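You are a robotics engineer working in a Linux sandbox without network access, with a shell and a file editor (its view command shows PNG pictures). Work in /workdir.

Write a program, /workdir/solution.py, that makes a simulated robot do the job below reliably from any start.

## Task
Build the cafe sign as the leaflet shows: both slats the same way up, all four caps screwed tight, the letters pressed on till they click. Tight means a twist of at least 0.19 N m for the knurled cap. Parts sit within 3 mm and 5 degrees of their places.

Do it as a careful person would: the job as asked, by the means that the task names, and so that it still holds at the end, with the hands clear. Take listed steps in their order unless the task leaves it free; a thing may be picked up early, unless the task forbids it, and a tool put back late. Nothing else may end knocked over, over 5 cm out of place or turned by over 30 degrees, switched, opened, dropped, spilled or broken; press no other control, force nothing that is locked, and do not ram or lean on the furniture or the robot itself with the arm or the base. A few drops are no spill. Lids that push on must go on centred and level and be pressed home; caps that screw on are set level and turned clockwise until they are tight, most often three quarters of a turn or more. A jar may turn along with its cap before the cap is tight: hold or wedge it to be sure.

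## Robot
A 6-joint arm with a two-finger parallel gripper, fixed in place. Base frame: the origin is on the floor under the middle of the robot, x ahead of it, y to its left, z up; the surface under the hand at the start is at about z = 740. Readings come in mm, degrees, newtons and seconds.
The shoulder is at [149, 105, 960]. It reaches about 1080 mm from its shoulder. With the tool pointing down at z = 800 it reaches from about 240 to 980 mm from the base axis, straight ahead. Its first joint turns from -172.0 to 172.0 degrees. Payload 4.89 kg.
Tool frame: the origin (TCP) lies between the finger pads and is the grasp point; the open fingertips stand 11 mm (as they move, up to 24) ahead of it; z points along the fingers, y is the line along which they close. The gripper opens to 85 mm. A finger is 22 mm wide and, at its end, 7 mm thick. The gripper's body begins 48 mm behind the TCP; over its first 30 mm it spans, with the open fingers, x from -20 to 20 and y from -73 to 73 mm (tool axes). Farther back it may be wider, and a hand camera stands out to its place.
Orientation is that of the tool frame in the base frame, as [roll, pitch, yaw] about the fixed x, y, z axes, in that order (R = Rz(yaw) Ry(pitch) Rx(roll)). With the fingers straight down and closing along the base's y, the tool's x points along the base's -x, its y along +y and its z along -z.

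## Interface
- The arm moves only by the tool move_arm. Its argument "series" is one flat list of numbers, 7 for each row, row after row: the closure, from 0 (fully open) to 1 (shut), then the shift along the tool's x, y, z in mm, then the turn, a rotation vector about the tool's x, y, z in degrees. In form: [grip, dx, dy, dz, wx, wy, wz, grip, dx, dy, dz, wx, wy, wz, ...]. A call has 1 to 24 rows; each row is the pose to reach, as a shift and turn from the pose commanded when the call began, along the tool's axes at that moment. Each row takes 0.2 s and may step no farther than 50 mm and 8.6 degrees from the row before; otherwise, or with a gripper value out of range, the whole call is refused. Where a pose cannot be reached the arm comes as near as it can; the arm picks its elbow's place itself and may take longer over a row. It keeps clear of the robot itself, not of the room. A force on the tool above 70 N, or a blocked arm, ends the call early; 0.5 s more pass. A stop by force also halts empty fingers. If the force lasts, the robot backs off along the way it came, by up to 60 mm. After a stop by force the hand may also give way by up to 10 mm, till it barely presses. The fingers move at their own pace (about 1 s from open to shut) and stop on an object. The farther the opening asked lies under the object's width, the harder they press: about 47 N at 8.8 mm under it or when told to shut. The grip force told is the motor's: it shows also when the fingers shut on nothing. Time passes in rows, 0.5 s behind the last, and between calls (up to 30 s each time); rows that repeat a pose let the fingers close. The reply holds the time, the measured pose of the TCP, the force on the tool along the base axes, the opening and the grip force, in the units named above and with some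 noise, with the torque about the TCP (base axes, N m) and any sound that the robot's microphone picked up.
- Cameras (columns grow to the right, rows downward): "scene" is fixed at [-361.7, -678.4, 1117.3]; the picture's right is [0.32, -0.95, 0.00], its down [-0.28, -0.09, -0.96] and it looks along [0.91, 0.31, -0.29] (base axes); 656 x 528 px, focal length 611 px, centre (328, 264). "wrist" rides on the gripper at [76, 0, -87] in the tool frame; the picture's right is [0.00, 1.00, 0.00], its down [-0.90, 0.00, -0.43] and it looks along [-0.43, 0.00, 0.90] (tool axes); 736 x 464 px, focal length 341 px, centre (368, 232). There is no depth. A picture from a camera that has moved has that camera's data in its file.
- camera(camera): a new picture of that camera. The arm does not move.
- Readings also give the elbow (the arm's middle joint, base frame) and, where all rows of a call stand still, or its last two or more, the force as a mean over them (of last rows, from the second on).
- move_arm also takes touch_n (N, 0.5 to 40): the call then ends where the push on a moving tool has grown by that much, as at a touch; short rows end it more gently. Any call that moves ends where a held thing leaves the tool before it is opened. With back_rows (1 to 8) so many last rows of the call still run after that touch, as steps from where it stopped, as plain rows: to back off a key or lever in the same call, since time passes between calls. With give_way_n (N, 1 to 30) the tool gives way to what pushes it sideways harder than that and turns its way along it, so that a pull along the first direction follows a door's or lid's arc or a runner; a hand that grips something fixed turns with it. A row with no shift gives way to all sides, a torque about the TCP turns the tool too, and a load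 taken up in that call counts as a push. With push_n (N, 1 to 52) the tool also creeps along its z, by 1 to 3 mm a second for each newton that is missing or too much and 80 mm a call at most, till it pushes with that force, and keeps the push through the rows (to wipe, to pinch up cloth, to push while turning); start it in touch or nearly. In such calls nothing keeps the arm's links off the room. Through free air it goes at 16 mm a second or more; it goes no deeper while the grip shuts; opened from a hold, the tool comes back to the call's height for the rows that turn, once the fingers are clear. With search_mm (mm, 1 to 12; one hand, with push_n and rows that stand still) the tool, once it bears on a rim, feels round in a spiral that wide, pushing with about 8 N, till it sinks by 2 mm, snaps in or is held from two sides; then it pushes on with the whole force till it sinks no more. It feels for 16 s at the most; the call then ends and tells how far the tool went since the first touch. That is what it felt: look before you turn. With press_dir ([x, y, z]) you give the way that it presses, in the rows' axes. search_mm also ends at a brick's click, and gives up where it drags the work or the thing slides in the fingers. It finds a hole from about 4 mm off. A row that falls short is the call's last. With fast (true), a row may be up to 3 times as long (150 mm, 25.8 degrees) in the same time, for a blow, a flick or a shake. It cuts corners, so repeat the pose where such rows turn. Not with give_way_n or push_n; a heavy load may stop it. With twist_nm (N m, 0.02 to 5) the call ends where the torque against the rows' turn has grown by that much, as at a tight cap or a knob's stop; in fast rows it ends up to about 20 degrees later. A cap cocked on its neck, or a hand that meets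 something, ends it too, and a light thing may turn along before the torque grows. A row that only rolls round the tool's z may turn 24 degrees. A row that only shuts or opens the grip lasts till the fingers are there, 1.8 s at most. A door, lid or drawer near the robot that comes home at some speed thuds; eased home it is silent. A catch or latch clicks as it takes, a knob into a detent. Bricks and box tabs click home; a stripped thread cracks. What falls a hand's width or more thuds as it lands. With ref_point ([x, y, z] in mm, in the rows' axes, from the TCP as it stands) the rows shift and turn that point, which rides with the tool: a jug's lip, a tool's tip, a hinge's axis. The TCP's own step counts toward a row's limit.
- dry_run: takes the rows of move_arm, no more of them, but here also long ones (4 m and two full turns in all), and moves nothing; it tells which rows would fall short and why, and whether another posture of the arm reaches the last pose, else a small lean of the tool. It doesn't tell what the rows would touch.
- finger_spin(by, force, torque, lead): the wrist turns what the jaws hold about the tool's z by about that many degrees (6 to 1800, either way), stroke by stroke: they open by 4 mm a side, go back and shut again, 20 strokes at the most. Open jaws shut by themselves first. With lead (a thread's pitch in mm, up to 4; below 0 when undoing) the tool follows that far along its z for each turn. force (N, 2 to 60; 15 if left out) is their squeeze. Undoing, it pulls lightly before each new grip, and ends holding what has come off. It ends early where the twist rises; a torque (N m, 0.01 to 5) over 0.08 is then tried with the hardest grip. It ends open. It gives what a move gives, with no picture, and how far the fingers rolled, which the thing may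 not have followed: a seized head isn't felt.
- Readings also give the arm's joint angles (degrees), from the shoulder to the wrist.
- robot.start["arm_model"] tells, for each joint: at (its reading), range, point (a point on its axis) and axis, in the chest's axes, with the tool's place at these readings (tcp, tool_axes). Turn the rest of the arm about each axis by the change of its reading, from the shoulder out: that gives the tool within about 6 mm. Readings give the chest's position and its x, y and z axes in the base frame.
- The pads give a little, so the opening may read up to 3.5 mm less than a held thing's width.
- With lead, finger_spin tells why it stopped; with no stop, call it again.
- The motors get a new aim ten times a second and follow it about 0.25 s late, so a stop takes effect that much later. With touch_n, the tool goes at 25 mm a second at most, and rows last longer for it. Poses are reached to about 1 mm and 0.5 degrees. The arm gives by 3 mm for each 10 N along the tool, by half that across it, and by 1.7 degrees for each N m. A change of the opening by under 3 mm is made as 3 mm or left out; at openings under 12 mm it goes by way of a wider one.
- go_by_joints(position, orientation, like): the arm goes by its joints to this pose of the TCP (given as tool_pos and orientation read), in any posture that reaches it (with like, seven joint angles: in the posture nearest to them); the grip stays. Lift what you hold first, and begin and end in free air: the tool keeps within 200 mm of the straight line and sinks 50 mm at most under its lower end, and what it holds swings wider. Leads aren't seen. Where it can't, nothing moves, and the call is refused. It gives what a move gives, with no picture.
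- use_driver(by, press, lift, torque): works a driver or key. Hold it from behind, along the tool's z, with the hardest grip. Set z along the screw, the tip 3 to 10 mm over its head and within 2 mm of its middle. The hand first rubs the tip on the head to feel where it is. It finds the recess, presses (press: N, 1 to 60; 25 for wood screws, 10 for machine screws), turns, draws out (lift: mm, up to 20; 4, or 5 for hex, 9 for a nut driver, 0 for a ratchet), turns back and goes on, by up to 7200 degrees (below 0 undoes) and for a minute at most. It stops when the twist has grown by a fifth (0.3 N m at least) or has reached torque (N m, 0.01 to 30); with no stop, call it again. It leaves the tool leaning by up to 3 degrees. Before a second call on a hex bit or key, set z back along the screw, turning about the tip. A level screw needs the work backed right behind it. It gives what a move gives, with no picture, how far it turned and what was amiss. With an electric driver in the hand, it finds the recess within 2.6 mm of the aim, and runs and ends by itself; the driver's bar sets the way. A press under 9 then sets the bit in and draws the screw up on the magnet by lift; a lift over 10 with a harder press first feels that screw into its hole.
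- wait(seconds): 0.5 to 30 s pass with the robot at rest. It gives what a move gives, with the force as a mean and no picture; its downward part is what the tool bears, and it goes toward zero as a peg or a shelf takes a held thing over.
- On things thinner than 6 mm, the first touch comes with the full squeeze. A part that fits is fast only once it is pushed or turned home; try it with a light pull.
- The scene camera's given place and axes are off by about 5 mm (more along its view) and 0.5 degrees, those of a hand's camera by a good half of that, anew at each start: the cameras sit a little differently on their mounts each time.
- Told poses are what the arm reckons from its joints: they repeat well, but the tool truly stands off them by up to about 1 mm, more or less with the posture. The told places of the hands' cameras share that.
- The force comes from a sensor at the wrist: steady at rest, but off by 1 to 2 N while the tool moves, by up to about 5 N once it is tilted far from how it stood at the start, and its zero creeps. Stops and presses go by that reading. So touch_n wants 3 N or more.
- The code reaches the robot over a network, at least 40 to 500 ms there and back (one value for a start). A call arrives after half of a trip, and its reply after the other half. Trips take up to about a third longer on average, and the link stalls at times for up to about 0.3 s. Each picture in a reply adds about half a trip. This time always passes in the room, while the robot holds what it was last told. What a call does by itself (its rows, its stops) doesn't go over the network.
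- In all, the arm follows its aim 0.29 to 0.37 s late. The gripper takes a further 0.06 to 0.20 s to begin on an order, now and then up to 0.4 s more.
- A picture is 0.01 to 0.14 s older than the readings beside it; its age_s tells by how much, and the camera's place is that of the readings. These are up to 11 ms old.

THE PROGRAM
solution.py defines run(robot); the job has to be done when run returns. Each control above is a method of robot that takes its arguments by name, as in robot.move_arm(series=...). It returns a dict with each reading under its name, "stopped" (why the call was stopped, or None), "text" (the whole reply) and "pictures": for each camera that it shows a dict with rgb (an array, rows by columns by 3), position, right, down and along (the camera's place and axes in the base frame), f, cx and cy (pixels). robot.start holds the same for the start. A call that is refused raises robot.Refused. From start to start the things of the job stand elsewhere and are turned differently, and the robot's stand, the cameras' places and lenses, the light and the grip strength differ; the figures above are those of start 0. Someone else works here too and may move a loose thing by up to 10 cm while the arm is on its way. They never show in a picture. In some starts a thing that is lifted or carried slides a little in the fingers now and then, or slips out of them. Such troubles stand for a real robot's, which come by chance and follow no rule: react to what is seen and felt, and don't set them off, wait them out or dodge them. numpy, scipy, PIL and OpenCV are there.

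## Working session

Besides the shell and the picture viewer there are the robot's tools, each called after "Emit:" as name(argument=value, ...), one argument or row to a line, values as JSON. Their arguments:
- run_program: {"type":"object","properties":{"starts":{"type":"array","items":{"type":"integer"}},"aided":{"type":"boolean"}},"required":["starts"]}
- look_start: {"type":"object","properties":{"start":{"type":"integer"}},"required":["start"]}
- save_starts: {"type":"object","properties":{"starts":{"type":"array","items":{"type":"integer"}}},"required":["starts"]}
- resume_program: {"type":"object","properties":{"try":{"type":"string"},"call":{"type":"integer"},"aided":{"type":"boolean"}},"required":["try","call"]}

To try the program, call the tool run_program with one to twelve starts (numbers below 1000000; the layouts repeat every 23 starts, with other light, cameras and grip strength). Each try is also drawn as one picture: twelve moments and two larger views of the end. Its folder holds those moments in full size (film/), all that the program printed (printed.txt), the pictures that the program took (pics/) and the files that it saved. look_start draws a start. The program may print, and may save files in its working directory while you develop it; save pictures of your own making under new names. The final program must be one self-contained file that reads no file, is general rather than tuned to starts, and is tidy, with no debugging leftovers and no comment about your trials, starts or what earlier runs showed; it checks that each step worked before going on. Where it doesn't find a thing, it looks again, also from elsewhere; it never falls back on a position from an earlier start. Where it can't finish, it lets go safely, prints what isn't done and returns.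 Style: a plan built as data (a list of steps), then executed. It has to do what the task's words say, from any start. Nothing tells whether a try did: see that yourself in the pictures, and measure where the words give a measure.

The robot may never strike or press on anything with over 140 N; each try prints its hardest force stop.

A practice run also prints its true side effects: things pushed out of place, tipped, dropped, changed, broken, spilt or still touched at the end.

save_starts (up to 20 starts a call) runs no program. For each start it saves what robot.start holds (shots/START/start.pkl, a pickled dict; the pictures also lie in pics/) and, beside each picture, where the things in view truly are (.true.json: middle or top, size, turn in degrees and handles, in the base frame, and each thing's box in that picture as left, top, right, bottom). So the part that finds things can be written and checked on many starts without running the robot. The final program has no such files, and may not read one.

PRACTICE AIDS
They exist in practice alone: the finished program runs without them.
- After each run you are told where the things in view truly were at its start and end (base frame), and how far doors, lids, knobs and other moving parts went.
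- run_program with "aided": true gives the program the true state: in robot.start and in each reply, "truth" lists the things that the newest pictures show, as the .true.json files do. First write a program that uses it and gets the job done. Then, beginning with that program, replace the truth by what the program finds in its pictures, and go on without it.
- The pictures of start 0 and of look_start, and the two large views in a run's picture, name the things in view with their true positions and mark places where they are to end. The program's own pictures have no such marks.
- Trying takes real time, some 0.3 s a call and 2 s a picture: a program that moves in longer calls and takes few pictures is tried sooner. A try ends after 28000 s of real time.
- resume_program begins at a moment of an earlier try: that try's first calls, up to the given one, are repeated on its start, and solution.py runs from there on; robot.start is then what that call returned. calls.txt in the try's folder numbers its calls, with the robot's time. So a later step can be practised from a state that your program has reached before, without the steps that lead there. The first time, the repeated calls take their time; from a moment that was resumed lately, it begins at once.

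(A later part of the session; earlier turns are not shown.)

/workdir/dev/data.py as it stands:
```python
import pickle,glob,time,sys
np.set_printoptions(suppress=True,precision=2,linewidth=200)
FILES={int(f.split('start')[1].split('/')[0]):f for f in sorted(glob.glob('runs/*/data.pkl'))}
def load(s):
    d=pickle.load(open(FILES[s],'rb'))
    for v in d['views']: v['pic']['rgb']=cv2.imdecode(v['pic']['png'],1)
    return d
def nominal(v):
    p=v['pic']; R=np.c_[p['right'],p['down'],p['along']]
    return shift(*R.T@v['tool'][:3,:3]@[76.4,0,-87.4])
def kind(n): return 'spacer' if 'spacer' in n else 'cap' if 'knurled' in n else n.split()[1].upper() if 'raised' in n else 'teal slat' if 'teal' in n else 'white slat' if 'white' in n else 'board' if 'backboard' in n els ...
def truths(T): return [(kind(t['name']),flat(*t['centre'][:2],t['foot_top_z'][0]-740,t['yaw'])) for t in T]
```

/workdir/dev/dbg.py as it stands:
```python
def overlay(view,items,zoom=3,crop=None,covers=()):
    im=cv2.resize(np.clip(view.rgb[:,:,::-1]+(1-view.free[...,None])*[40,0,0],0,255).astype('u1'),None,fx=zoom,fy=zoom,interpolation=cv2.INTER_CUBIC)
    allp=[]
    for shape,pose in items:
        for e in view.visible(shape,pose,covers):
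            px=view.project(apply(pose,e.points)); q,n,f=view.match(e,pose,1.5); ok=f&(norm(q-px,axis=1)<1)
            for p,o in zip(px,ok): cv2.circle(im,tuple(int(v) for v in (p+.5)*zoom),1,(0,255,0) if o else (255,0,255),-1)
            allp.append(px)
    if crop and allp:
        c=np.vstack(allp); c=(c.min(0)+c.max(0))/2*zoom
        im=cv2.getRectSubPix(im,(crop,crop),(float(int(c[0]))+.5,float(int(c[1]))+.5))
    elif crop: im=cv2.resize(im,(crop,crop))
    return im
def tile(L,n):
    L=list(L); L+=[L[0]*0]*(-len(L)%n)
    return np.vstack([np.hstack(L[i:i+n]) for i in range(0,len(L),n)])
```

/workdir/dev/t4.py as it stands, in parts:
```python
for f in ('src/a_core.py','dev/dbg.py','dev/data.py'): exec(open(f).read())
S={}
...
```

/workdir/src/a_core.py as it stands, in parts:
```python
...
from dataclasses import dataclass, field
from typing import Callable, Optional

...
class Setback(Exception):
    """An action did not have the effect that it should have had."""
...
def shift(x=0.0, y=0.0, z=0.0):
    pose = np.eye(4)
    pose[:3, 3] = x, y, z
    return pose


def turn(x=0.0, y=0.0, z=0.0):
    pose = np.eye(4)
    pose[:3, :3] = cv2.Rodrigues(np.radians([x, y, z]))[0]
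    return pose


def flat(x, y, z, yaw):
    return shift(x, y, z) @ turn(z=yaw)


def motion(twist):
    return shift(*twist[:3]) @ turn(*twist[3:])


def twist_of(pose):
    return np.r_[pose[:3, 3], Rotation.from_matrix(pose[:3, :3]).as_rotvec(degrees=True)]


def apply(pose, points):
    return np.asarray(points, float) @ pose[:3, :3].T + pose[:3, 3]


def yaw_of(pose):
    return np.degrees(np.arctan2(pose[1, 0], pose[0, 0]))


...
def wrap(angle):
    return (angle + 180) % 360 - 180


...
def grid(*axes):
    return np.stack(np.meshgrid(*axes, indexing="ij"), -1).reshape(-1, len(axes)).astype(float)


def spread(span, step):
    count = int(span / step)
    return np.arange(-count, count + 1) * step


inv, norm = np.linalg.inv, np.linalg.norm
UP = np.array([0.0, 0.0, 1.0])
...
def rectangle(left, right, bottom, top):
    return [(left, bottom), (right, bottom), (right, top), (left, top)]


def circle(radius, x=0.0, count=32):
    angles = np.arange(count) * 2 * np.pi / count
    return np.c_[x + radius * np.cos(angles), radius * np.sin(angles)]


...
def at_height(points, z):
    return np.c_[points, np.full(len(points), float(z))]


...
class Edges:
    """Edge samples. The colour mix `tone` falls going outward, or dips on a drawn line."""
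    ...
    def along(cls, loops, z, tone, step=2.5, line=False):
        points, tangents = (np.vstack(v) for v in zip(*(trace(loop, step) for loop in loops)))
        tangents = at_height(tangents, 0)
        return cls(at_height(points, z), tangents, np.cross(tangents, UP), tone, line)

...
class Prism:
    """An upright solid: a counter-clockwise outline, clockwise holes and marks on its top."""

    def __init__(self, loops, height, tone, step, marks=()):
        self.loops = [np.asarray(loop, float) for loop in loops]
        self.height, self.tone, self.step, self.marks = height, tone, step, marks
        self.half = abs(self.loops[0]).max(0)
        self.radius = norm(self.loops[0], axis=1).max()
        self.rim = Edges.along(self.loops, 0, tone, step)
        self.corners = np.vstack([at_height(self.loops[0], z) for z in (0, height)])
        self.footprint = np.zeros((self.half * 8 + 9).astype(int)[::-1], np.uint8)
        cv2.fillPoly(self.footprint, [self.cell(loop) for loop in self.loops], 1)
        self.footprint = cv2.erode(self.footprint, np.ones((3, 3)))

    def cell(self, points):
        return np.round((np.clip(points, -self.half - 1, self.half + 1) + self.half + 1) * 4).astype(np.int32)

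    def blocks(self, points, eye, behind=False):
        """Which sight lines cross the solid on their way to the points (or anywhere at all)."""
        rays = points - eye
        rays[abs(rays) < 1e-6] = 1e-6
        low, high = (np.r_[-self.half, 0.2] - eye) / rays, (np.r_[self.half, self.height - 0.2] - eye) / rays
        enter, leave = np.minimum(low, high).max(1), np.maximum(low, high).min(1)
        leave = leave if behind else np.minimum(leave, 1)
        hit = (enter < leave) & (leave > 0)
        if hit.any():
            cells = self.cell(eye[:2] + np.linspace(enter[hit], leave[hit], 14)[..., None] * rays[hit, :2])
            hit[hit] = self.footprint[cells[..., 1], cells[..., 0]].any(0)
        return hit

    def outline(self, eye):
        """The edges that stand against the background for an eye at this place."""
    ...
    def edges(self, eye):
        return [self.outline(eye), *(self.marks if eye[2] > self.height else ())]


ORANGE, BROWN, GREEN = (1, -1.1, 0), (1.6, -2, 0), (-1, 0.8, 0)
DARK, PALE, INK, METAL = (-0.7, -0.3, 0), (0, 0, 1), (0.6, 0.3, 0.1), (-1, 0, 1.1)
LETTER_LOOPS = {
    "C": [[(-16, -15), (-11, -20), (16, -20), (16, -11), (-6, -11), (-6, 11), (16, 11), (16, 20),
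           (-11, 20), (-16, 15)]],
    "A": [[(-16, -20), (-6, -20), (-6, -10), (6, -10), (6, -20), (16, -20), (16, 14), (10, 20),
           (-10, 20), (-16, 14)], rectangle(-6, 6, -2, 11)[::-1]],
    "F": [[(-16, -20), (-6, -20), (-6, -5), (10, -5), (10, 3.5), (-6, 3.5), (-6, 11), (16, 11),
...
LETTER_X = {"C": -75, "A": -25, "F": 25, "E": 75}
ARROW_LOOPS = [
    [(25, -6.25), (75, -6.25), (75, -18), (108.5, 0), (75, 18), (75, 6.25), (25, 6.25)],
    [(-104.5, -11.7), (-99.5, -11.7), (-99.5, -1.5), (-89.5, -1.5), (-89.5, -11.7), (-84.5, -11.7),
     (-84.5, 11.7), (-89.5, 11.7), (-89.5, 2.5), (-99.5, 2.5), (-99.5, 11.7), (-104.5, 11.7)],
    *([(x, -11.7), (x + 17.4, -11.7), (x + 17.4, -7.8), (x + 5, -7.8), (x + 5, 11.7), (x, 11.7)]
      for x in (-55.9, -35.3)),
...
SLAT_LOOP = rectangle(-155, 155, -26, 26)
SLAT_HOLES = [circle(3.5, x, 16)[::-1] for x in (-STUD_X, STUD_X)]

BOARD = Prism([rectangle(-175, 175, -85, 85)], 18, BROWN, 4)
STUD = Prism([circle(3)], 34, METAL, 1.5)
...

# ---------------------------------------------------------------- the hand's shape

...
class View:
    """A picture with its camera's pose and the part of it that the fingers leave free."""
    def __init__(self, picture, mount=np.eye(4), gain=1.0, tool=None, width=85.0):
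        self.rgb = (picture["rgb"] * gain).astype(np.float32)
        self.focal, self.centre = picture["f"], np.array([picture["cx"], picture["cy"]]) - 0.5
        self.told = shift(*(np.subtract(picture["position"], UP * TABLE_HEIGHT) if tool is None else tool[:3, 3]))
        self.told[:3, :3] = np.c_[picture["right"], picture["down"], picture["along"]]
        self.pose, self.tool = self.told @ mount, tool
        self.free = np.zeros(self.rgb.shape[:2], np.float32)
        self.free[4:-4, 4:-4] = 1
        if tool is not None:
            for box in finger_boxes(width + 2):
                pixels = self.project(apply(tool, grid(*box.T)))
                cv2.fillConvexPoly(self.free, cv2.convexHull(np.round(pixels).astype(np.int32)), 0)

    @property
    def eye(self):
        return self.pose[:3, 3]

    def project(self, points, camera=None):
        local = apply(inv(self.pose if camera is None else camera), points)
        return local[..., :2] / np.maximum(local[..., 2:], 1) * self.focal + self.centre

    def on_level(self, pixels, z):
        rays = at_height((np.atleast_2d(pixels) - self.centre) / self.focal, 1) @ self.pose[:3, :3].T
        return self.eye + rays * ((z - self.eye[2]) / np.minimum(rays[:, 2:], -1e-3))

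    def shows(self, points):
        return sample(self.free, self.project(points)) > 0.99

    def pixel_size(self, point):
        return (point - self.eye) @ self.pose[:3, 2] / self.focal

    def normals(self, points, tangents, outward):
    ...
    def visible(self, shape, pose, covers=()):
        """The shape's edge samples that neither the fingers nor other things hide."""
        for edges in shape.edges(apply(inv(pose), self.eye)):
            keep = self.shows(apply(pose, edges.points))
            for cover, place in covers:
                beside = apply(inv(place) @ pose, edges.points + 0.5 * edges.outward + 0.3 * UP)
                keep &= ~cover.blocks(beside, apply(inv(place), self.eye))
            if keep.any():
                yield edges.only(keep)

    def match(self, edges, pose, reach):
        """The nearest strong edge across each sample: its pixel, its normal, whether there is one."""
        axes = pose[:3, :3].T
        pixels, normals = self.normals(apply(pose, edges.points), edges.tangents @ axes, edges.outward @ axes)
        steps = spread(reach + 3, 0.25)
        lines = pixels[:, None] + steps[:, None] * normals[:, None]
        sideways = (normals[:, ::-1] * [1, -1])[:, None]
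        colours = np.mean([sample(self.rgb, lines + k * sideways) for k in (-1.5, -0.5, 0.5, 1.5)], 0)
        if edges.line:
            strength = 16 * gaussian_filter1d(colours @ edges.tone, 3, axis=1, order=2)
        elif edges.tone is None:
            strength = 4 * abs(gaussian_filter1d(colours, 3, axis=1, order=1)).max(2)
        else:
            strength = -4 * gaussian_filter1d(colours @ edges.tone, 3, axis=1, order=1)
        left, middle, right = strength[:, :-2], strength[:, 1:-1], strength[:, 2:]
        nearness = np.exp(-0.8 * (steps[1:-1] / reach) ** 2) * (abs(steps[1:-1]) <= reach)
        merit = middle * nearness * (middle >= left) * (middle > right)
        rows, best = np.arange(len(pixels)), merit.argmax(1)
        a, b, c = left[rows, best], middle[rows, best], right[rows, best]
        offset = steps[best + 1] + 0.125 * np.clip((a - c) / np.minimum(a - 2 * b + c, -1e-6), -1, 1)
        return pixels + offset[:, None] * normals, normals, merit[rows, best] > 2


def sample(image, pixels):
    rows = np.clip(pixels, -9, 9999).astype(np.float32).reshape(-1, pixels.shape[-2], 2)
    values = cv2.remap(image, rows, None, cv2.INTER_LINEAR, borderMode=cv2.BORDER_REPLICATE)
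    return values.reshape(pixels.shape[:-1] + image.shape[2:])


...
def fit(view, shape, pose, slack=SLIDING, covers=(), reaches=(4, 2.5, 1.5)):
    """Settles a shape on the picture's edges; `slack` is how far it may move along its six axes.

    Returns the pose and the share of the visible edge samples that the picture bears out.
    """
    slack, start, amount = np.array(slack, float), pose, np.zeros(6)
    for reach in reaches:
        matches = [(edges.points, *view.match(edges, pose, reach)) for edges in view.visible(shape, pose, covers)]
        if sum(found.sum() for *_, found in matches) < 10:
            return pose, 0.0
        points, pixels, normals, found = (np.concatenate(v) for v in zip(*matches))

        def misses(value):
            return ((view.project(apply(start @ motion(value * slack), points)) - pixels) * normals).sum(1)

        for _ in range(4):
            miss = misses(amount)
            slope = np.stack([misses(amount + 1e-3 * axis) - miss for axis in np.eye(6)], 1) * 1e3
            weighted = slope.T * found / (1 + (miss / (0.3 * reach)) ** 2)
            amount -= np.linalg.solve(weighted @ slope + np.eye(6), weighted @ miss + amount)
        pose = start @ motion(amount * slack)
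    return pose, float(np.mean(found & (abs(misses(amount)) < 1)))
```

```bash
cd /workdir; python3 - <<'E'
s=open('src/a_core.py').read()
s=s.replace('''    def blocks(self, points, eye, behind=False):''','''    def holds(self, points):
        """Which points lie over or under the solid."""
        cells = self.cell(points[..., :2])
        return self.footprint[cells[..., 1], cells[..., 0]] > 0

    def distance(self, points):
        """How far the points are from the box or cylinder round the solid; below zero inside."""
        over = abs(points - UP * self.height / 2) - np.r_[self.half, self.height / 2]
        if self.round:
            over = np.stack([norm(points[..., :2], axis=-1) - self.radius, over[..., 2]], -1)
        return norm(np.maximum(over, 0), axis=-1) + np.minimum(over.max(-1), 0)

    def blocks(self, points, eye, behind=False):''')
s=s.replace('''            cells = self.cell(eye[:2] + np.linspace(enter[hit], leave[hit], 14)[..., None] * rays[hit, :2])
            hit[hit] = self.footprint[cells[..., 1], cells[..., 0]].any(0)
''','''            hit[hit] = self.holds(eye + np.linspace(enter[hit], leave[hit], 14)[..., None] * rays[hit]).any(0)
''')
s=s.replace('''    def __init__(self, loops, height, tone, step, marks=()):
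        self.loops = [np.asarray(loop, float) for loop in loops]
        self.height, self.tone, self.step, self.marks = height, tone, step, marks
''','''    def __init__(self, name, loops, height, tone, step, marks=()):
        self.loops = [np.asarray(loop, float) for loop in loops]
        self.name, self.height, self.tone, self.step, self.marks = name, height, tone, step, marks
''')
s=s.replace('''        self.rim = Edges''','''        self.round = self.radius < self.half.min() + 0.1
        self.small = self.radius < 30
        self.rim = Edges''')
i=s.index('BOARD = Prism'); j=s.index('# ---------------------------------------------------------------- the hand')
s=s[:i]+'''BOARD = Prism("board", [rectangle(-175, 175, -85, 85)], 18, BROWN, 4)
STUD = Prism("stud", [circle(3)], 34, METAL, 1.5)
SPACER = Prism("spacer", [circle(9.5)], 20, DARK, 2, [Edges.along([circle(3.4, count=16)], 20, DARK)])
CAP = Prism("cap", [circle(12.3)], 14.5, None, 2, [Edges.along([circle(10.8)], 16, None)])
LETTERS = {name: Prism(f"letter {name}", loops, 15, ORANGE, 2) for name, loops in LETTER_LOOPS.items()}
WHITE_SLAT = Prism("white slat", [SLAT_LOOP], 5, PALE, 4, [
    Edges.along(SLAT_HOLES, 5, INK),
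    Edges.along([np.add(LETTER_LOOPS[name][0], (x, 0)) for name, x in LETTER_X.items()], 5, INK, line=True)])
TEAL_SLAT = Prism("teal slat", [SLAT_LOOP], 5, GREEN, 4, [Edges.along(ARROW_LOOPS, 5, INK)])
LEAFLET = Prism("leaflet", [rectangle(-215, 215, -150, 150)], 120, PALE, 20)
LEAFLET_FROM_FOOT = turn(x=63) @ shift(0, 150, -120)
RACK_HEIGHT = 16.0


@dataclass(eq=False)
class Thing:
    """A shape at a pose. `support` is how well a picture bore it out, `blur` that picture's mm per pixel."""
    shape: Prism
    pose: np.ndarray
    support: float = 1.0
    blur: float = 0.0

    @property
    def place(self):
        return self.pose[:3, 3]

    def distance(self, points):
        return self.shape.distance(apply(inv(self.pose), points))


'''+s[j:]
s=s.replace('''            for cover, place in covers:
                beside = apply(inv(place) @ pose, edges.points + 0.5 * edges.outward + 0.3 * UP)
                keep &= ~cover.blocks(beside, apply(inv(place), self.eye))
''','''            for cover in covers:
                beside = apply(inv(cover.pose) @ pose, edges.points + 0.5 * edges.outward + 0.3 * UP)
                keep &= ~cover.shape.blocks(beside, apply(inv(cover.pose), self.eye))
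''')
s=s.replace('''                pixels = self.project(apply(tool, grid(*box.T)))
                cv2.fillConvexPoly(self.free, cv2.convexHull(np.round(pixels).astype(np.int32)), 0)
''','''                self.blank(self.free, apply(tool, grid(*box.T)))
''')
s=s.replace('''    def project(self, points, camera=None):
        local = apply(inv(self.pose if camera is None else camera), points)
''','''    def project(self, points):
        local = apply(inv(self.pose), points)
''')
s=s.replace('''    def pixel_size(self, point):
        return (point - self.eye) @ self.pose[:3, 2] / self.focal
''','''    def blank(self, mask, corners):
        cv2.fillConvexPoly(mask, cv2.convexHull(np.round(self.project(corners)).astype(np.int32)), 0)

    def colours(self, points, covers=()):
        """The colours at a lattice of points, and which of the points are in plain sight."""
        free, pixels = self.free.copy(), self.project(points)
        for cover in covers:
            self.blank(free, apply(cover.pose, cover.shape.corners))
        return sample(self.rgb, pixels), sample(free, pixels) > 0.99
''')
s=s.replace('''    """Settles a shape on the picture's edges; `slack` is how far it may move along its six axes.

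    Returns the pose and the share of the visible edge samples that the picture bears out.
    """
    slack, start, amount = np.array(slack, float), pose, np.zeros(6)
''','''    """Settles a shape on the picture's edges; `slack` is how far it may move along its six axes."""
    slack, start, amount = np.multiply(slack, [1, 1, 1, 1, 1, not shape.round]), pose, np.zeros(6)
    blur = norm(pose[:3, 3] - view.eye) ** 2 / abs(view.eye[2] - pose[2, 3]) / view.focal
''').replace("            return pose, 0.0\n","            return Thing(shape, pose, 0.0, blur)\n").replace("    return pose, float(np.mean(found & (abs(misses(amount)) < 1)))","    return Thing(shape, pose, float(np.mean(found & (abs(misses(amount)) < 1))), blur)\n\n\ndef best(things):\n    return max(things, key=lambda thing: thing.support)")
s=s.replace("rows, best = np.arange(len(pixels)), merit.argmax(1)","rows, peak = np.arange(len(pixels)), merit.argmax(1)").replace("rows, best]","rows, peak]").replace("steps[best + 1]","steps[peak + 1]")
open('src/a_core.py','w').write(s)
E
cat > src/a_see.py <<'E'


# ---------------------------------------------------------------- finding things

TABLE_COLOUR = np.array([150.0, 130.0, 97.0])
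WIDE = (7, 4, 2.5, 1.5)


def hues(rgb):
    """Redness, blueness and brightness; the table top has none of them."""
    red, green, blue = np.moveaxis(np.log(rgb / TABLE_COLOUR + 0.1).astype(np.float32), -1, 0)
    return red - green, blue - red, green


def lattice(centre, half, step):
    axis = spread(half, step)
    return (at_height(grid(axis, axis), 0) + centre).reshape(len(axis), len(axis), 3)


def disc(radius, step):
    return (norm(lattice(0, radius, step), axis=2) <= radius).astype(np.uint8)


def average(image, kernel):
    return cv2.filter2D(image.astype(np.float32), -1, kernel / kernel.sum())


LARGE_LOOKS = {
    BOARD: (0, lambda red, blue, light: (red > 0.06) & (blue < -0.08) & (light > -0.9)),
    TEAL_SLAT: (RACK_HEIGHT, lambda red, blue, light: red < -0.3),
    WHITE_SLAT: (RACK_HEIGHT, lambda red, blue, light: (blue > 0.17) & (red > -0.3) & (light > 0)),
    LEAFLET: (-LEAFLET.height, lambda red, blue, light: (blue > 0.12) & (light > -0.3)),
}


def spot_large(views, shape, centre, half, covers=()):
    """Roughly where a patch of the shape's size and colour lies, or None. Of the leaflet, its foot."""
    level, coloured = LARGE_LOOKS[shape]
    points = lattice(np.r_[centre[:2], level + shape.height], half, 4)
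    votes, counts = 0, 0
    for view in views:
        rgb, seen = view.colours(points, covers)
        seen &= norm(points - view.eye, axis=2) < 2.2 * view.eye[2]
        votes, counts = votes + seen * (2.0 * coloured(*hues(rgb)) - 1), counts + seen
    votes = (votes / np.maximum(counts, 1)).astype(np.float32)
    found = []
    for yaw in range(0, 360 if shape is LEAFLET else 180, 2):
        x, y, _ = np.moveaxis(apply(turn(z=-yaw), lattice(0, shape.radius + 20, 4)), 2, 0)
        if shape is LEAFLET:
            over = np.where(y < 40, np.maximum(abs(x) - 210, -y), np.inf)
        else:
            over = np.maximum(abs(x) - shape.half[0], abs(y) - shape.half[1])
        inside, border = over < 0, (over > 0) & (over < 14)
        score = cv2.filter2D(votes, -1, inside / inside.sum() - border / border.sum(), borderType=cv2.BORDER_CONSTANT)
        found.append((score.max(), *points.reshape(-1, 3)[score.argmax(), :2], yaw))
    score, x, y, yaw = max(found)
    DBG and DBG.append((shape.name,score))
    return flat(x, y, max(level, 0), yaw) if score > 1 else None


def fit_large(view, shape, pose, covers=()):
    """Fits the board, or a slat whichever way round it lies."""
    rough = fit(view, shape, pose, covers=covers, reaches=(10, 6))
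    return best(fit(view, shape, rough.pose @ turn(z=yaw), covers=covers) for yaw in ((0, 180) if shape.marks else (0,)))


def read_letter(view, place):
    """Tells which letter lies about there, and how: its top, its walls and the ground differ in colour."""
    points, shifts = lattice(0, 36, 1.5).reshape(-1, 3), lattice(0, 9, 1.5).reshape(-1, 3)
    points = points[norm(points, axis=1) < 36]
    top = place + 15 * UP
    rgb, seen = view.colours(top + shifts[:, None] + points)
    red, _, light = hues(rgb)
    features = np.stack([np.clip(red, 0.1, 0.35) * 4, light], 1) * seen[:, None]
    features -= features.mean(2, keepdims=True)
    drop = (view.eye - top) * [1, 1, 0] * 15 / (view.eye - place)[2]
    layers = points + np.linspace(0.5, -0.5, 4)[:, None, None] * drop
    guesses, regions = [], []
    for yaw in range(0, 360, 6):
        local = apply(turn(z=-yaw), layers)
        for shape in LETTERS.values():
            solid = shape.holds(local)
            guesses.append((shape, yaw))
            regions += [solid[0], solid.any(0) & ~solid[0], ~solid.any(0)]
    regions = np.array(regions, np.float32)
    sums = (features.reshape(-1, len(points)) @ regions.T).reshape(len(shifts), 2, -1)
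    explained = (sums ** 2 / (regions.sum(1) + 1)).reshape(len(shifts), 2, -1, 3).sum((1, 3))
    where, which = np.unravel_index(explained.argmax(), explained.shape)
    shape, yaw = guesses[which]
    return fit(view, shape, flat(*place + shifts[where] - drop / 2, yaw))


def find_small(view, covers=(), level=0.0):
    """The spacers, caps and letters that stand on this level."""
    middle = view.on_level(view.centre * [1, 0.6], level + 15)[0]
    points = lattice(middle, 1.3 * view.eye[2], 2)
    rgb, seen = view.colours(points, covers)
    red, blue, light = (hue * seen for hue in hues(rgb))
    ring = disc(40, 2) - np.pad(disc(30, 2), 5)
    wooden = average(seen & (blue < 0.1) & (light > -0.9), ring) > 0.45 * average(seen, ring)
    things = []
    for shape, hue, radius, least in ((None, red, 20, 0.1), (SPACER, blue - light, 8, 0.45), (CAP, blue, 10, 0.16)):
        ground = cv2.morphologyEx(cv2.blur(hue, (3, 3)), cv2.MORPH_OPEN, disc(30, 2))
        blobs = average(hue - ground, disc(radius, 2))
        peaks = (blobs >= cv2.dilate(blobs, disc(radius + 8, 2))) & (blobs > least) & wooden & seen
        for i, j in np.argwhere(peaks):
            place = points[i, j] - 15 * UP
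            thing = fit(view, shape, shift(*place), reaches=WIDE) if shape else read_letter(view, place)
            thing.blob=blobs[i,j]
            if thing.support > 0.3 and view.shows(apply(thing.pose, thing.shape.corners)).mean() > 0.85:
                things.append(thing)
    return things
E
cat > dev/t5.py <<'E'
DBG=[0]
for f in ('src/a_core.py','src/a_see.py','dev/dbg.py','dev/data.py'): exec(open(f).read())
R=[]
for s in sorted(FILES)[int(sys.argv[1])::2]:
    d=load(s); T=truths(d['things']); v=d['views'][1]; v=View(v['pic'],nominal(v),1.,v['tool'],v['width']); 
    gain=TABLE_COLOUR/np.median(v.rgb[v.free>0],0)
    V=[View(v['pic'],nominal(v),gain,v['tool'],v['width']) for v in d['views']]
    c=V[1].tool[:3,3]*1.5; big=[]; t0=time.time(); msg=f'{s}'
    for sh in (BOARD,TEAL_SLAT,LEAFLET,WHITE_SLAT):
        p=spot_large(V[:7],sh,c,750,[b for b in big if b.shape is LEAFLET]); sc=DBG[-1][1]
        if p is None: msg+=f' | {sh.name} NONE {sc:.2f}'; continue
        tp=[q for k,q in T if k==sh.name]
        if sh is LEAFLET: t=Thing(sh,p@LEAFLET_FROM_FOOT); e=twist_of(inv(tp[0]@shift(0,-96.5))@p)[[0,1,5]] if tp else ''
        else:
            v=max(V[:7],key=lambda v:v.shows(apply(p,sh.rim.points)).mean()-norm(v.eye-p[:3,3])/2000); t=fit_large(v,sh,p); e=twist_of(inv(tp[0])@t.pose)[[0,1,5]]
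        big.append(t); msg+=f' | {sh.name[:4]} {sc:.2f} {t.support:.2f} {np.round(e,0) if len(e) else e}'
    t1=time.time()
    for n,v in enumerate(V):
        F=find_small(v,big); tag=d['views'][n]['tag']
        for t in F:
            k,q=min(T,key=lambda kq:norm(kq[1][:2,3]-t.place[:2])); e=norm(q[:2,3]-t.place[:2])
            R.append((s,n,tag,t.shape.name.split()[-1],k if e<12 else None,e,wrap(yaw_of(q)-yaw_of(t.pose)),t.support,t.blur,t.blob,t.pose))
        for k,q in T:
            if k in('cap','spacer',*'CAFE') and v.shows(apply(q,LETTERS['E'].corners)).all() and not any(norm(t.place-q[:3,3])<12 and (t.shape.name==k or len(k)==1 and 'letter' in t.shape.name) for t in F):
                R.append((s,n,tag,None,k,0,0,0,norm(q[:3,3]-v.eye)**2/v.eye[2]/341,0,q))
    print(msg,f'{t1-t0:.0f}s {time.time()-t1:.0f}s')
pickle.dump(R,open(f'dev/R{sys.argv[1]}.pkl','wb'))
E
cat > dev/t6.py <<'E'
import pickle,numpy as np
R=pickle.load(open('dev/R0.pkl','rb'))+pickle.load(open('dev/R1.pkl','rb'))
pc=lambda x:np.percentile(x,[0,5,50,95,100]).round(2).tolist() if len(x) else ''
for lo,hi in((0,.75),(.75,1.6),(1.6,2.6)):
  print('blur',lo,hi)
  for name,ks in(('cap',['cap']),('spacer',['spacer']),('letter',list('CAFE'))):
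    r=[x for x in R if lo<=x[8]<hi]
    ok=lambda x:x[3]==x[4] and (name!='letter' or abs(x[6])<6)
    g=[x for x in r if x[3] in ks and ok(x)]; w=[x for x in r if x[3] in ks and x[4] and not ok(x)]; f=[x for x in r if x[3] in ks and not x[4]]; m=[x for x in r if x[3] is None and x[4] in ks]
    print(' ',name,'good',len(g),pc([x[7] for x in g]),pc([x[9] for x in g]),'miss',len(m)); print('     wrong',len(w),pc([x[7] for x in w]),pc([x[9] for x in w]),'false',len(f),pc([x[7] for x in f]),pc([x[9] for x in f]))
E
export OMP_NUM_THREADS=1 OPENBLAS_NUM_THREADS=1; python3 dev/t5.py 0 > dev/o0.txt & python3 dev/t5.py 1 > dev/o1.txt; wait; cat dev/o0.txt dev/o1.txt; python3 dev/t6.py
```

```text
0 | boar 1.60 0.60 [ 2.  0. -0.] | teal 1.49 0.92 [-0.  1. -0.] | leaf 1.56 1.00 [1. 2. 1.] | whit 1.73 0.89 [ 0. -1. -0.] 4s 11s
2 | boar 1.35 0.58 [1. 0. 0.] | teal 1.46 0.88 [-0. -2. -0.] | leaf 1.68 1.00 [ 4. -0.  1.] | whit 1.63 0.91 [-1. -1. -0.] 4s 14s
5 | boar 1.46 0.97 [   1.    1. -180.] | teal 1.35 1.00 [2. 2. 1.] | leaf 1.54 1.00 [-28.   3.  -1.] | whit 1.77 1.00 [2. 1. 1.] 3s 13s
8 | boar 1.40 0.60 [ -3.  -4. 180.] | teal 1.46 1.00 [-2.  3. -0.] | leaf 1.73 1.00 [-5.  2. -0.] | whit 1.78 0.94 [-2.  2. -0.] 4s 13s
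10 | boar 1.65 0.84 [   2.   -5. -180.] | teal 1.46 0.96 [-2.  4.  0.] | leaf 1.70 1.00 [ 625. -669.  178.] | whit 1.78 0.99 [-2.  4.  1.] 4s 15s
13 | boar 1.50 0.99 [  -0.   -1. -179.] | teal 1.38 0.99 [-2.  1. -0.] | leaf 1.71 1.00 [-9.  3. -1.] | whit 1.72 0.95 [-2.  1.  0.] 3s 11s
17 | boar 1.34 0.95 [ -0.  -2. 179.] | teal 1.46 1.00 [-2. -0. -1.] | leaf 1.72 1.00 [-1. -3. -1.] | whit 1.73 0.99 [-3. -0. -0.] 3s 11s
21 | boar 1.56 0.98 [   2.    0. -180.] | teal 1.50 0.98 [ 1. -4.  0.] | leaf 1.70 1.00 [ 238. -703.  173.] | whit 1.77 0.91 [ 1. -4.  0.] 3s 11s
1 | boar 1.54 0.74 [  -2.   -3. -180.] | teal 1.33 0.96 [-1.  4. -0.] | leaf 1.71 1.00 [7. 5. 1.] | whit 1.70 0.94 [1. 2. 1.] 4s 14s
4 | boar 1.29 0.84 [  -2.    1. -180.] | teal 1.43 0.96 [1. 4. 0.] | leaf 1.69 1.00 [-1.  6.  1.] | whit 1.72 0.92 [2. 4. 0.] 3s 12s
7 | boar 1.41 0.55 [ 6. -2. -0.] | teal 1.30 0.91 [ 3. -1.  0.] | leaf 1.56 1.00 [ 3.  2. -1.] | whit 1.39 0.81 [ 5. -4. -0.] 3s 15s
9 | boar 1.66 0.57 [  -1.    0. -180.] | teal 1.39 0.91 [-0. -2. -0.] | leaf 1.75 1.00 [ 2.  2. -1.] | whit 1.64 0.90 [-0. -1. -0.] 4s 14s
11 | boar 1.30 0.98 [ -2.   0. 180.] | teal 1.39 1.00 [-0.  2. -0.] | leaf 1.76 1.00 [-1.  2. -1.] | whit 1.74 0.95 [-0.  2.  0.] 3s 13s
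14 | boar 1.53 0.99 [  -0.   -4. -180.] | teal 1.53 1.00 [-3.  1.  0.] | leaf 1.70 1.00 [-4. -3. -0.] | whit 1.80 1.00 [-3.  0.  0.] 3s 13s
19 | boar 1.35 0.58 [ -4.   1. 180.] | teal 1.25 0.89 [ 3. -1.  1.] | leaf 1.65 1.00 [ 540. -579. -170.] | whit 1.55 0.86 [3. 1. 0.] 3s 13s
22 | boar 1.52 0.49 [   2.   -5. -180.] | teal 1.30 0.93 [-2.  1.  0.] | leaf 1.66 1.00 [-15.   2.   1.] | whit 1.52 0.90 [-1. -0. -0.] 3s 11s
blur 0 0.75
  cap good 136 [0.46, 0.58, 0.79, 0.91, 0.95] [0.28, 0.35, 0.4, 0.5, 0.54] miss 0
     wrong 194 [0.31, 0.32, 0.44, 0.58, 0.65] [0.17, 0.24, 0.28, 0.93, 1.49] false 6 [0.31, 0.31, 0.33, 0.35, 0.35] [0.19, 0.2, 0.37, 1.03, 1.03]
  spacer good 152 [0.31, 0.75, 1.0, 1.0, 1.0] [0.76, 1.06, 1.27, 1.4, 1.45] miss 0
     wrong 58 [0.31, 0.31, 0.34, 0.42, 0.47] [0.48, 0.52, 0.71, 1.59, 1.85] false 23 [0.31, 0.31, 0.4, 0.56, 0.59] [0.45, 0.45, 0.52, 0.82, 1.0]
  letter good 113 [0.47, 0.52, 0.88, 1.0, 1.0] [0.21, 0.28, 0.35, 0.44, 0.49] miss 0
     wrong 0   false 0  
blur 0.75 1.6
  cap good 369 [0.38, 0.58, 0.82, 0.94, 0.99] [0.28, 0.33, 0.42, 0.52, 0.59] miss 0
     wrong 513 [0.31, 0.33, 0.45, 0.58, 0.71] [0.17, 0.22, 0.29, 0.84, 1.17] false 129 [0.3, 0.31, 0.4, 0.56, 0.69] [0.16, 0.18, 0.34, 1.03, 1.15]
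  spacer good 298 [0.31, 0.38, 1.0, 1.0, 1.0] [0.97, 1.15, 1.37, 1.5, 1.55] miss 63
     wrong 167 [0.31, 0.31, 0.35, 0.47, 0.63] [0.45, 0.47, 0.66, 1.35, 1.52] false 198 [0.31, 0.31, 0.37, 0.53, 0.59] [0.45, 0.46, 0.56, 1.4, 1.49]
  letter good 325 [0.43, 0.55, 0.94, 1.0, 1.0] [0.2, 0.3, 0.43, 0.51, 0.55] miss 0
     wrong 5 [0.31, 0.35, 0.51, 0.87, 0.94] [0.33, 0.33, 0.36, 0.47, 0.49] false 0  
blur 1.6 2.6
  cap good 154 [0.56, 0.71, 0.87, 0.97, 1.0] [0.26, 0.32, 0.42, 0.53, 0.57] miss 2
     wrong 233 [0.31, 0.36, 0.49, 0.64, 0.74] [0.16, 0.22, 0.29, 0.72, 1.37] false 199 [0.3, 0.31, 0.41, 0.58, 0.65] [0.16, 0.18, 0.27, 0.99, 1.15]
  spacer good 132 [0.31, 0.38, 1.0, 1.0, 1.0] [1.1, 1.27, 1.42, 1.49, 1.52] miss 20
     wrong 107 [0.31, 0.32, 0.41, 0.5, 0.56] [0.45, 0.48, 0.7, 1.21, 1.34] false 207 [0.31, 0.31, 0.37, 0.5, 0.65] [0.45, 0.46, 0.63, 1.44, 1.56]
  letter good 143 [0.58, 0.74, 0.98, 1.0, 1.0] [0.3, 0.34, 0.45, 0.53, 0.56] miss 1
     wrong 3 [0.61, 0.61, 0.66, 0.77, 0.78] [0.49, 0.49, 0.49, 0.52, 0.52] false 1 [0.32, 0.32, 0.32, 0.32, 0.32] [0.14, 0.14, 0.14, 0.14, 0.14]
```

```bash
cd /workdir; python3 - <<'E'
s=open('src/a_see.py').read()
s=s.replace("    for yaw in range(0, 360 if shape is LEAFLET else 180, 2):","    for yaw in np.degrees(np.arctan2(-centre[0], centre[1])) + spread(70 if shape is LEAFLET else 90, 2):")
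s=s.replace('''        inside, border = over < 0, (over > 0) & (over < 14)
''','''        inside, border = over < 0, ((over > 0) & (over < 14)) * np.where(abs(x) > shape.half[0] - 5, 3, 1)
''')
s=s.replace('''            place = points[i, j] - 15 * UP
            thing = fit(view, shape, shift(*place), reaches=WIDE) if shape else read_letter(view, place)
''','''            pixel = view.project(points[i, j])
            places = [view.on_level(pixel, level + z)[0] - z * UP for z in (15, 10, 5)]
            thing = best(fit(view, shape, shift(*p), reaches=WIDE) for p in places) if shape else read_letter(view, places[0])
''')
s=s.replace('''            if thing.support > 0.3 and view.shows(apply(thing.pose, thing.shape.corners)).mean() > 0.85:
''','''            if (thing.support > (0.7 if shape is SPACER else 0.4) and all(other.distance(thing.place) > 5 for other in things)
                    and view.shows(apply(thing.pose, thing.shape.corners)).mean() > 0.85):
''').replace("(SPACER, blue - light, 8, 0.45), (CAP, blue, 10, 0.16)","(SPACER, blue - light, 8, 0.55), (CAP, blue, 10, 0.22)").replace("(None, red, 20, 0.1)","(None, red, 20, 0.13)")
open('src/a_see.py','w').write(s)
E
sed -i 's/p=spot_large(V\[:7\],sh,c,750,/p=spot_large(V[:7],sh,big[0].place if big else c,550 if big else 750,/' dev/t5.py
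cat > dev/t7.py <<'E'
for f in ('src/a_core.py','src/a_see.py','dev/dbg.py','dev/data.py'): exec(open(f).read())
R=pickle.load(open('dev/R0.pkl','rb'))+pickle.load(open('dev/R1.pkl','rb'))
import random; random.seed(0)
L=[]
for cond in sys.argv[1:]:
    r=[x for x in R if eval(cond)]; print(cond,len(r)); r=sorted(random.sample(r,min(10,len(r))),key=lambda x:x[0])
    for x in r:
        v=load(x[0])['views'][x[1]]; v=View(v['pic'],nominal(v),1.,v['tool'],v['width']); n=x[3] or x[4]; sh={'cap':CAP,'spacer':SPACER,**LETTERS}[n]
        im=overlay(v,[(sh,x[10])],2,180); cv2.putText(im,f'{x[0]}/{x[1]} {x[3]} {x[4]} {x[7]:.2f}',(2,12),0,.4,(0,255,255),1); L.append(im)
    L+=[np.zeros((180,180,3),'u1')]*(-len(L)%10)
cv2.imwrite('dev/a.jpg',tile(L,10))
E
export OMP_NUM_THREADS=1 OPENBLAS_NUM_THREADS=1; python3 dev/t5.py 0 > dev/o0.txt & python3 dev/t5.py 1 > dev/o1.txt; wait; cat dev/o0.txt dev/o1.txt | cut -d'|' -f4 | tr '\n' ' '; python3 dev/t6.py; python3 dev/t7.py "x[3]=='cap' and not x[4] and x[8]<2.2" "x[3] and x[4] and x[3]!=x[4] and x[8]<1.6" "x[3]=='cap'==x[4] and x[7]<.62 and x[8]<.8" "x[3] and len(x[3])==1 and x[7]<.6 and x[8]<.8" "x[3] is None and x[8]<2"
```

```text
 leaf 1.53 1.00 [ 1.  4. -0.]   leaf 1.55 1.00 [ 5. -1.  1.]   leaf 1.48 1.00 [-30.   3.  -2.]   leaf 1.59 1.00 [-1.  2.  1.]   leaf 1.56 1.00 [-6. -1. -0.]   leaf 1.53 1.00 [-3.  5.  0.]   leaf 1.64 1.00 [-2. -2. -1.]   leaf 1.52 1.00 [1. 2. 1.]   leaf 1.52 1.00 [19.  4.  2.]   leaf 1.57 1.00 [-5.  6. -0.]   leaf 1.48 1.00 [6. 3. 0.]   leaf 1.63 1.00 [-1.  1.  0.]   leaf 1.68 1.00 [-5.  4.  0.]   leaf 1.52 1.00 [-3. -5.  1.]   leaf 1.43 1.00 [25.  1.  1.]   leaf 1.54 1.00 [-19.   3.  -1.]  blur 0 0.75
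  cap good 134 [0.46, 0.59, 0.79, 0.92, 0.96] [0.28, 0.35, 0.4, 0.5, 0.54] miss 0
     wrong 2 [0.41, 0.41, 0.43, 0.45, 0.45] [0.28, 0.28, 0.28, 0.29, 0.29] false 0  
  spacer good 148 [0.72, 0.81, 1.0, 1.0, 1.0] [0.89, 1.09, 1.27, 1.4, 1.45] miss 2
     wrong 0   false 0  
  letter good 113 [0.47, 0.52, 0.88, 1.0, 1.0] [0.21, 0.28, 0.35, 0.44, 0.49] miss 0
     wrong 0   false 0  
blur 0.75 1.6
  cap good 366 [0.5, 0.6, 0.82, 0.95, 0.99] [0.3, 0.33, 0.42, 0.52, 0.59] miss 0
     wrong 14 [0.41, 0.41, 0.46, 0.56, 0.66] [0.22, 0.23, 0.3, 0.39, 0.39] false 22 [0.41, 0.41, 0.46, 0.6, 0.64] [0.22, 0.22, 0.36, 1.13, 1.15]
  spacer good 363 [0.72, 0.9, 1.0, 1.0, 1.0] [0.97, 1.18, 1.37, 1.49, 1.55] miss 9
     wrong 0   false 0  
  letter good 325 [0.43, 0.55, 0.94, 1.0, 1.0] [0.2, 0.3, 0.43, 0.51, 0.55] miss 0
     wrong 4 [0.49, 0.5, 0.53, 0.89, 0.94] [0.33, 0.33, 0.37, 0.47, 0.49] false 0  
blur 1.6 2.6
  cap good 151 [0.56, 0.71, 0.88, 0.97, 1.0] [0.26, 0.33, 0.42, 0.52, 0.57] miss 2
     wrong 7 [0.41, 0.41, 0.47, 0.61, 0.64] [0.24, 0.27, 0.36, 0.68, 0.7] false 38 [0.41, 0.41, 0.49, 0.59, 0.64] [0.22, 0.23, 0.3, 0.94, 1.01]
  spacer good 146 [0.71, 0.9, 1.0, 1.0, 1.0] [1.13, 1.29, 1.42, 1.5, 1.56] miss 0
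     wrong 0   false 0  
  letter good 143 [0.58, 0.74, 0.98, 1.0, 1.0] [0.3, 0.34, 0.45, 0.53, 0.56] miss 1
     wrong 3 [0.61, 0.61, 0.66, 0.77, 0.78] [0.49, 0.49, 0.49, 0.52, 0.52] false 0  
x[3]=='cap' and not x[4] and x[8]<2.2 47
x[3] and x[4] and x[3]!=x[4] and x[8]<1.6 20
x[3]=='cap'==x[4] and x[7]<.62 and x[8]<.8 15
x[3] and len(x[3])==1 and x[7]<.6 and x[8]<.8 20
x[3] is None and x[8]<2 11
```

View /workdir/dev/a.jpg

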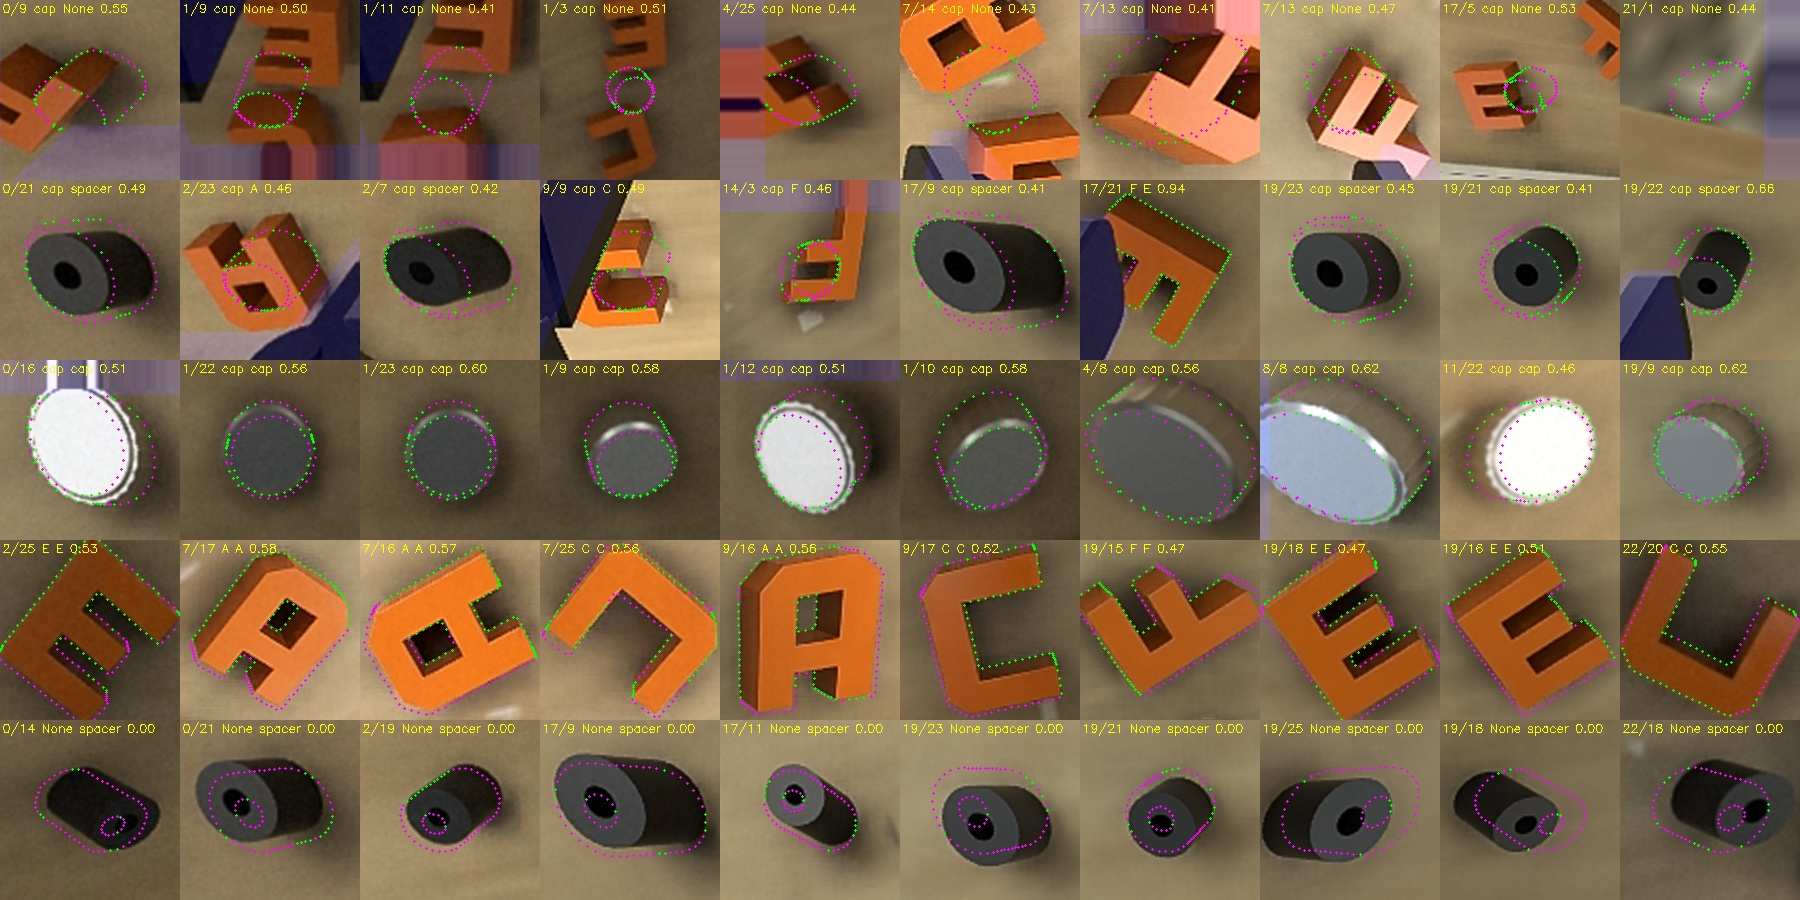

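```bash
cd /workdir; cat >> src/a_see.py <<'E'


# ---------------------------------------------------------------- the wrist camera's true seat

def match_grain(views, spot, covers, reach):
    """Specks of the table top that two views both show, as rows of (view, pixel, other view, pixel)."""
    step, patch = 0.8, 12
    points, maps, rows = lattice(spot, 200, step), [], []
    for view in views:
        rgb, seen = view.colours(points, covers)
        light = hues(rgb)[2]
        grain = cv2.GaussianBlur(light, (0, 0), 1.3) - cv2.GaussianBlur(light, (0, 0), 5)
        maps.append((grain, cv2.erode(seen.astype(np.uint8), np.ones((2 * (patch + reach) + 3,) * 2), borderValue=0)))
    for (a, (grain, seen)), (b, (other, also)) in combinations(enumerate(maps), 2):
        specks = cv2.goodFeaturesToTrack(grain, 60, 0.001, 14, mask=seen & also, blockSize=9)
        for j, i in () if specks is None else specks[:, 0].astype(int):
            score = cv2.matchTemplate(*(image[i - r:i + r + 1, j - r:j + r + 1] for image, r in
                                        ((other, patch + reach), (grain, patch))), cv2.TM_CCOEFF_NORMED)
            u, v = np.unravel_index(score.argmax(), score.shape)
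            if score[u, v] > 0.88 and 0 < min(u, v) and max(u, v) < 2 * reach:
                moved = np.array([u + summit(*score[u - 1:u + 2, v]), v + summit(*score[u, v - 1:v + 2]), reach]) - reach
                rows.append((a, *views[a].project(points[i, j]), b, *views[b].project(points[i, j] + step * moved)))
    return np.array(rows).reshape(-1, 2, 3)


def calibrate(views, mount, spot, covers):
    """The camera's mount and the table's level that make all views agree about the table top."""
    told, answer = np.array([view.told for view in views]), np.zeros(7)
    for reach in (18, 4):
        rows = match_grain(views, spot + answer[6] * UP, covers, reach)
        if len(rows) < 40:
            raise Setback("the table top shows too little grain to calibrate the camera on")
        rays = np.dstack([(rows[..., 1:] - views[0].centre) / views[0].focal, np.ones(rows.shape[:2])])

        def misses(values):
            cameras = (told @ mount @ motion(values[:6]))[rows[..., 0].astype(int)]
            eyes, ways = cameras[..., :3, 3], np.einsum("nvij,nvj->nvi", cameras[..., :3, :3], rays)
            hits = eyes + ways * (values[6] - eyes[..., 2:]) / ways[..., 2:]
            return (hits[:, 0, :2] - hits[:, 1, :2]).ravel()

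        for scale in (2.0, 0.2):
            answer = least_squares(misses, answer, loss="cauchy", f_scale=scale).x
        for view in views:
            view.pose = view.told @ mount @ motion(answer[:6])
        DBG and DBG.append((len(rows),answer,np.median(abs(misses(answer)))))
    if np.median(abs(misses(answer))) > 0.35:
        raise Setback("the views of the table top do not agree")
    return mount @ motion(answer[:6]), answer[6]
E
python3 - <<'E'
s=open('src/a_core.py').read()
s=s.replace("from typing import","from itertools import combinations\nfrom typing import")
s=s.replace('''inv, norm =''','''def summit(before, at, after):
    """Where the top of a peak lies, in samples from the middle one of three."""
    return np.clip((before - after) / np.minimum(before - 2 * at + after, -1e-6), -1, 1) / 2


inv, norm =''')
s=s.replace('''        merit = middle * nearness * (middle >= left) * (middle > right)
        rows, peak = np.arange(len(pixels)), merit.argmax(1)
        a, b, c = left[rows, peak], middle[rows, peak], right[rows, peak]
        offset = steps[peak + 1] + 0.125 * np.clip((a - c) / np.minimum(a - 2 * b + c, -1e-6), -1, 1)
''','''        merit = middle * nearness * (middle >= left) * (middle > right)
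        innermost = merit > np.maximum(2, 0.3 * merit.max(1, keepdims=True))
        rows, peak = np.arange(len(pixels)), (merit if edges.tone else innermost).argmax(1)
        offset = steps[peak + 1] + 0.25 * summit(left[rows, peak], middle[rows, peak], right[rows, peak])
''')
s=s.replace("return [self.outline(eye), *(self.marks if eye[2] > self.height else ())]","return [*([self.outline(eye)] if self.tone else ()), *(self.marks if eye[2] > self.height else ())]")
s=s.replace('[circle(12.3)], 14.5, None, 2, [Edges.along([circle(10.8)], 16, None)]','[circle(12.5)], 16, None, 2, [Edges.along([circle(10.8, count=48)], 16, None)]')
open('src/a_core.py','w').write(s)
s=open('src/a_see.py').read()
s=s.replace("(SPACER, blue - light, 8, 0.55), (CAP, blue, 10, 0.22)","(SPACER, blue - light, 8, 0.55), (CAP, blue.clip(0), 10, 0.22)")
open('src/a_see.py','w').write(s)
E
cat > dev/t8.py <<'E'
DBG=[0]
for f in ('src/a_core.py','src/a_see.py','dev/dbg.py','dev/data.py'): exec(open(f).read())
SH={'cap':CAP,'spacer':SPACER,**LETTERS,'board':BOARD,'white slat':WHITE_SLAT,'teal slat':TEAL_SLAT}
C={}
for s in sorted(FILES):
    d=load(s); T=truths(d['things']); v=d['views'][1]; v=View(v['pic'],nominal(v),1.,v['tool'],v['width']); 
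    gain=TABLE_COLOUR/np.median(v.rgb[v.free>0],0); M=nominal(d['views'][1])
    V=[View(v['pic'],M,gain,v['tool'],v['width']) for v in d['views']]; t0=time.time()
    cov=[Thing(SH[k],p) for k,p in T if k in SH]
    M2,z=calibrate(V[7:14],M,V[9].tool[:3,3]*[1,1,0],cov); a=DBG[-1]; C[s]=(M2,z,gain)
    print(s,DBG[-2][0],a[0],a[1],round(a[2],2),f'{time.time()-t0:.0f}s')
pickle.dump(C,open('dev/C.pkl','wb'))
E
python3 dev/t8.py
```

```text
0 103 146 [-0.99  1.25  4.28  0.31  0.07  0.37 -0.48] 0.16 1s
1 143 148 [ 1.26 -1.47  4.38 -0.07 -0.39  0.1   0.18] 0.18 1s
2 142 185 [-0.55  2.26 -5.24  0.13  0.08 -0.3   0.61] 0.16 1s
4 650 656 [-1.36 -0.91  3.82  0.08 -0.26  0.48  0.27] 0.26 1s
5 335 369 [ 0.83 -0.59 -0.33  0.23  0.01  0.11 -0.07] 0.21 1s
7 631 526 [ 1.18 -1.44 -5.81  0.05  0.13  0.21  0.23] 0.18 1s
8 563 549 [-4.58 -0.77  2.92 -0.19  0.09 -0.13  0.07] 0.21 1s
9 730 597 [-1.87 -0.18 -4.55 -0.04  0.2  -0.11  0.1 ] 0.22 1s
10 460 439 [-1.3  -1.26 -0.86 -0.14 -0.48 -0.1   0.09] 0.28 1s
11 263 238 [-0.88 -0.63  1.82 -0.08 -0.19  0.02 -0.23] 0.25 1sTraceback (most recent call last):
  File "/workdir/dev/t8.py", line 10, in <module>
    M2,z=calibrate(V[7:14],M,V[9].tool[:3,3]*[1,1,0],cov); a=DBG[-1]; C[s]=(M2,z,gain)
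         ~~~~~~~~~^^^^^^^^^^^^^^^^^^^^^^^^^^^^^^^^^^^^^^^
  File "<string>", line 161, in calibrate
Setback: the views of the table top do not agree
```

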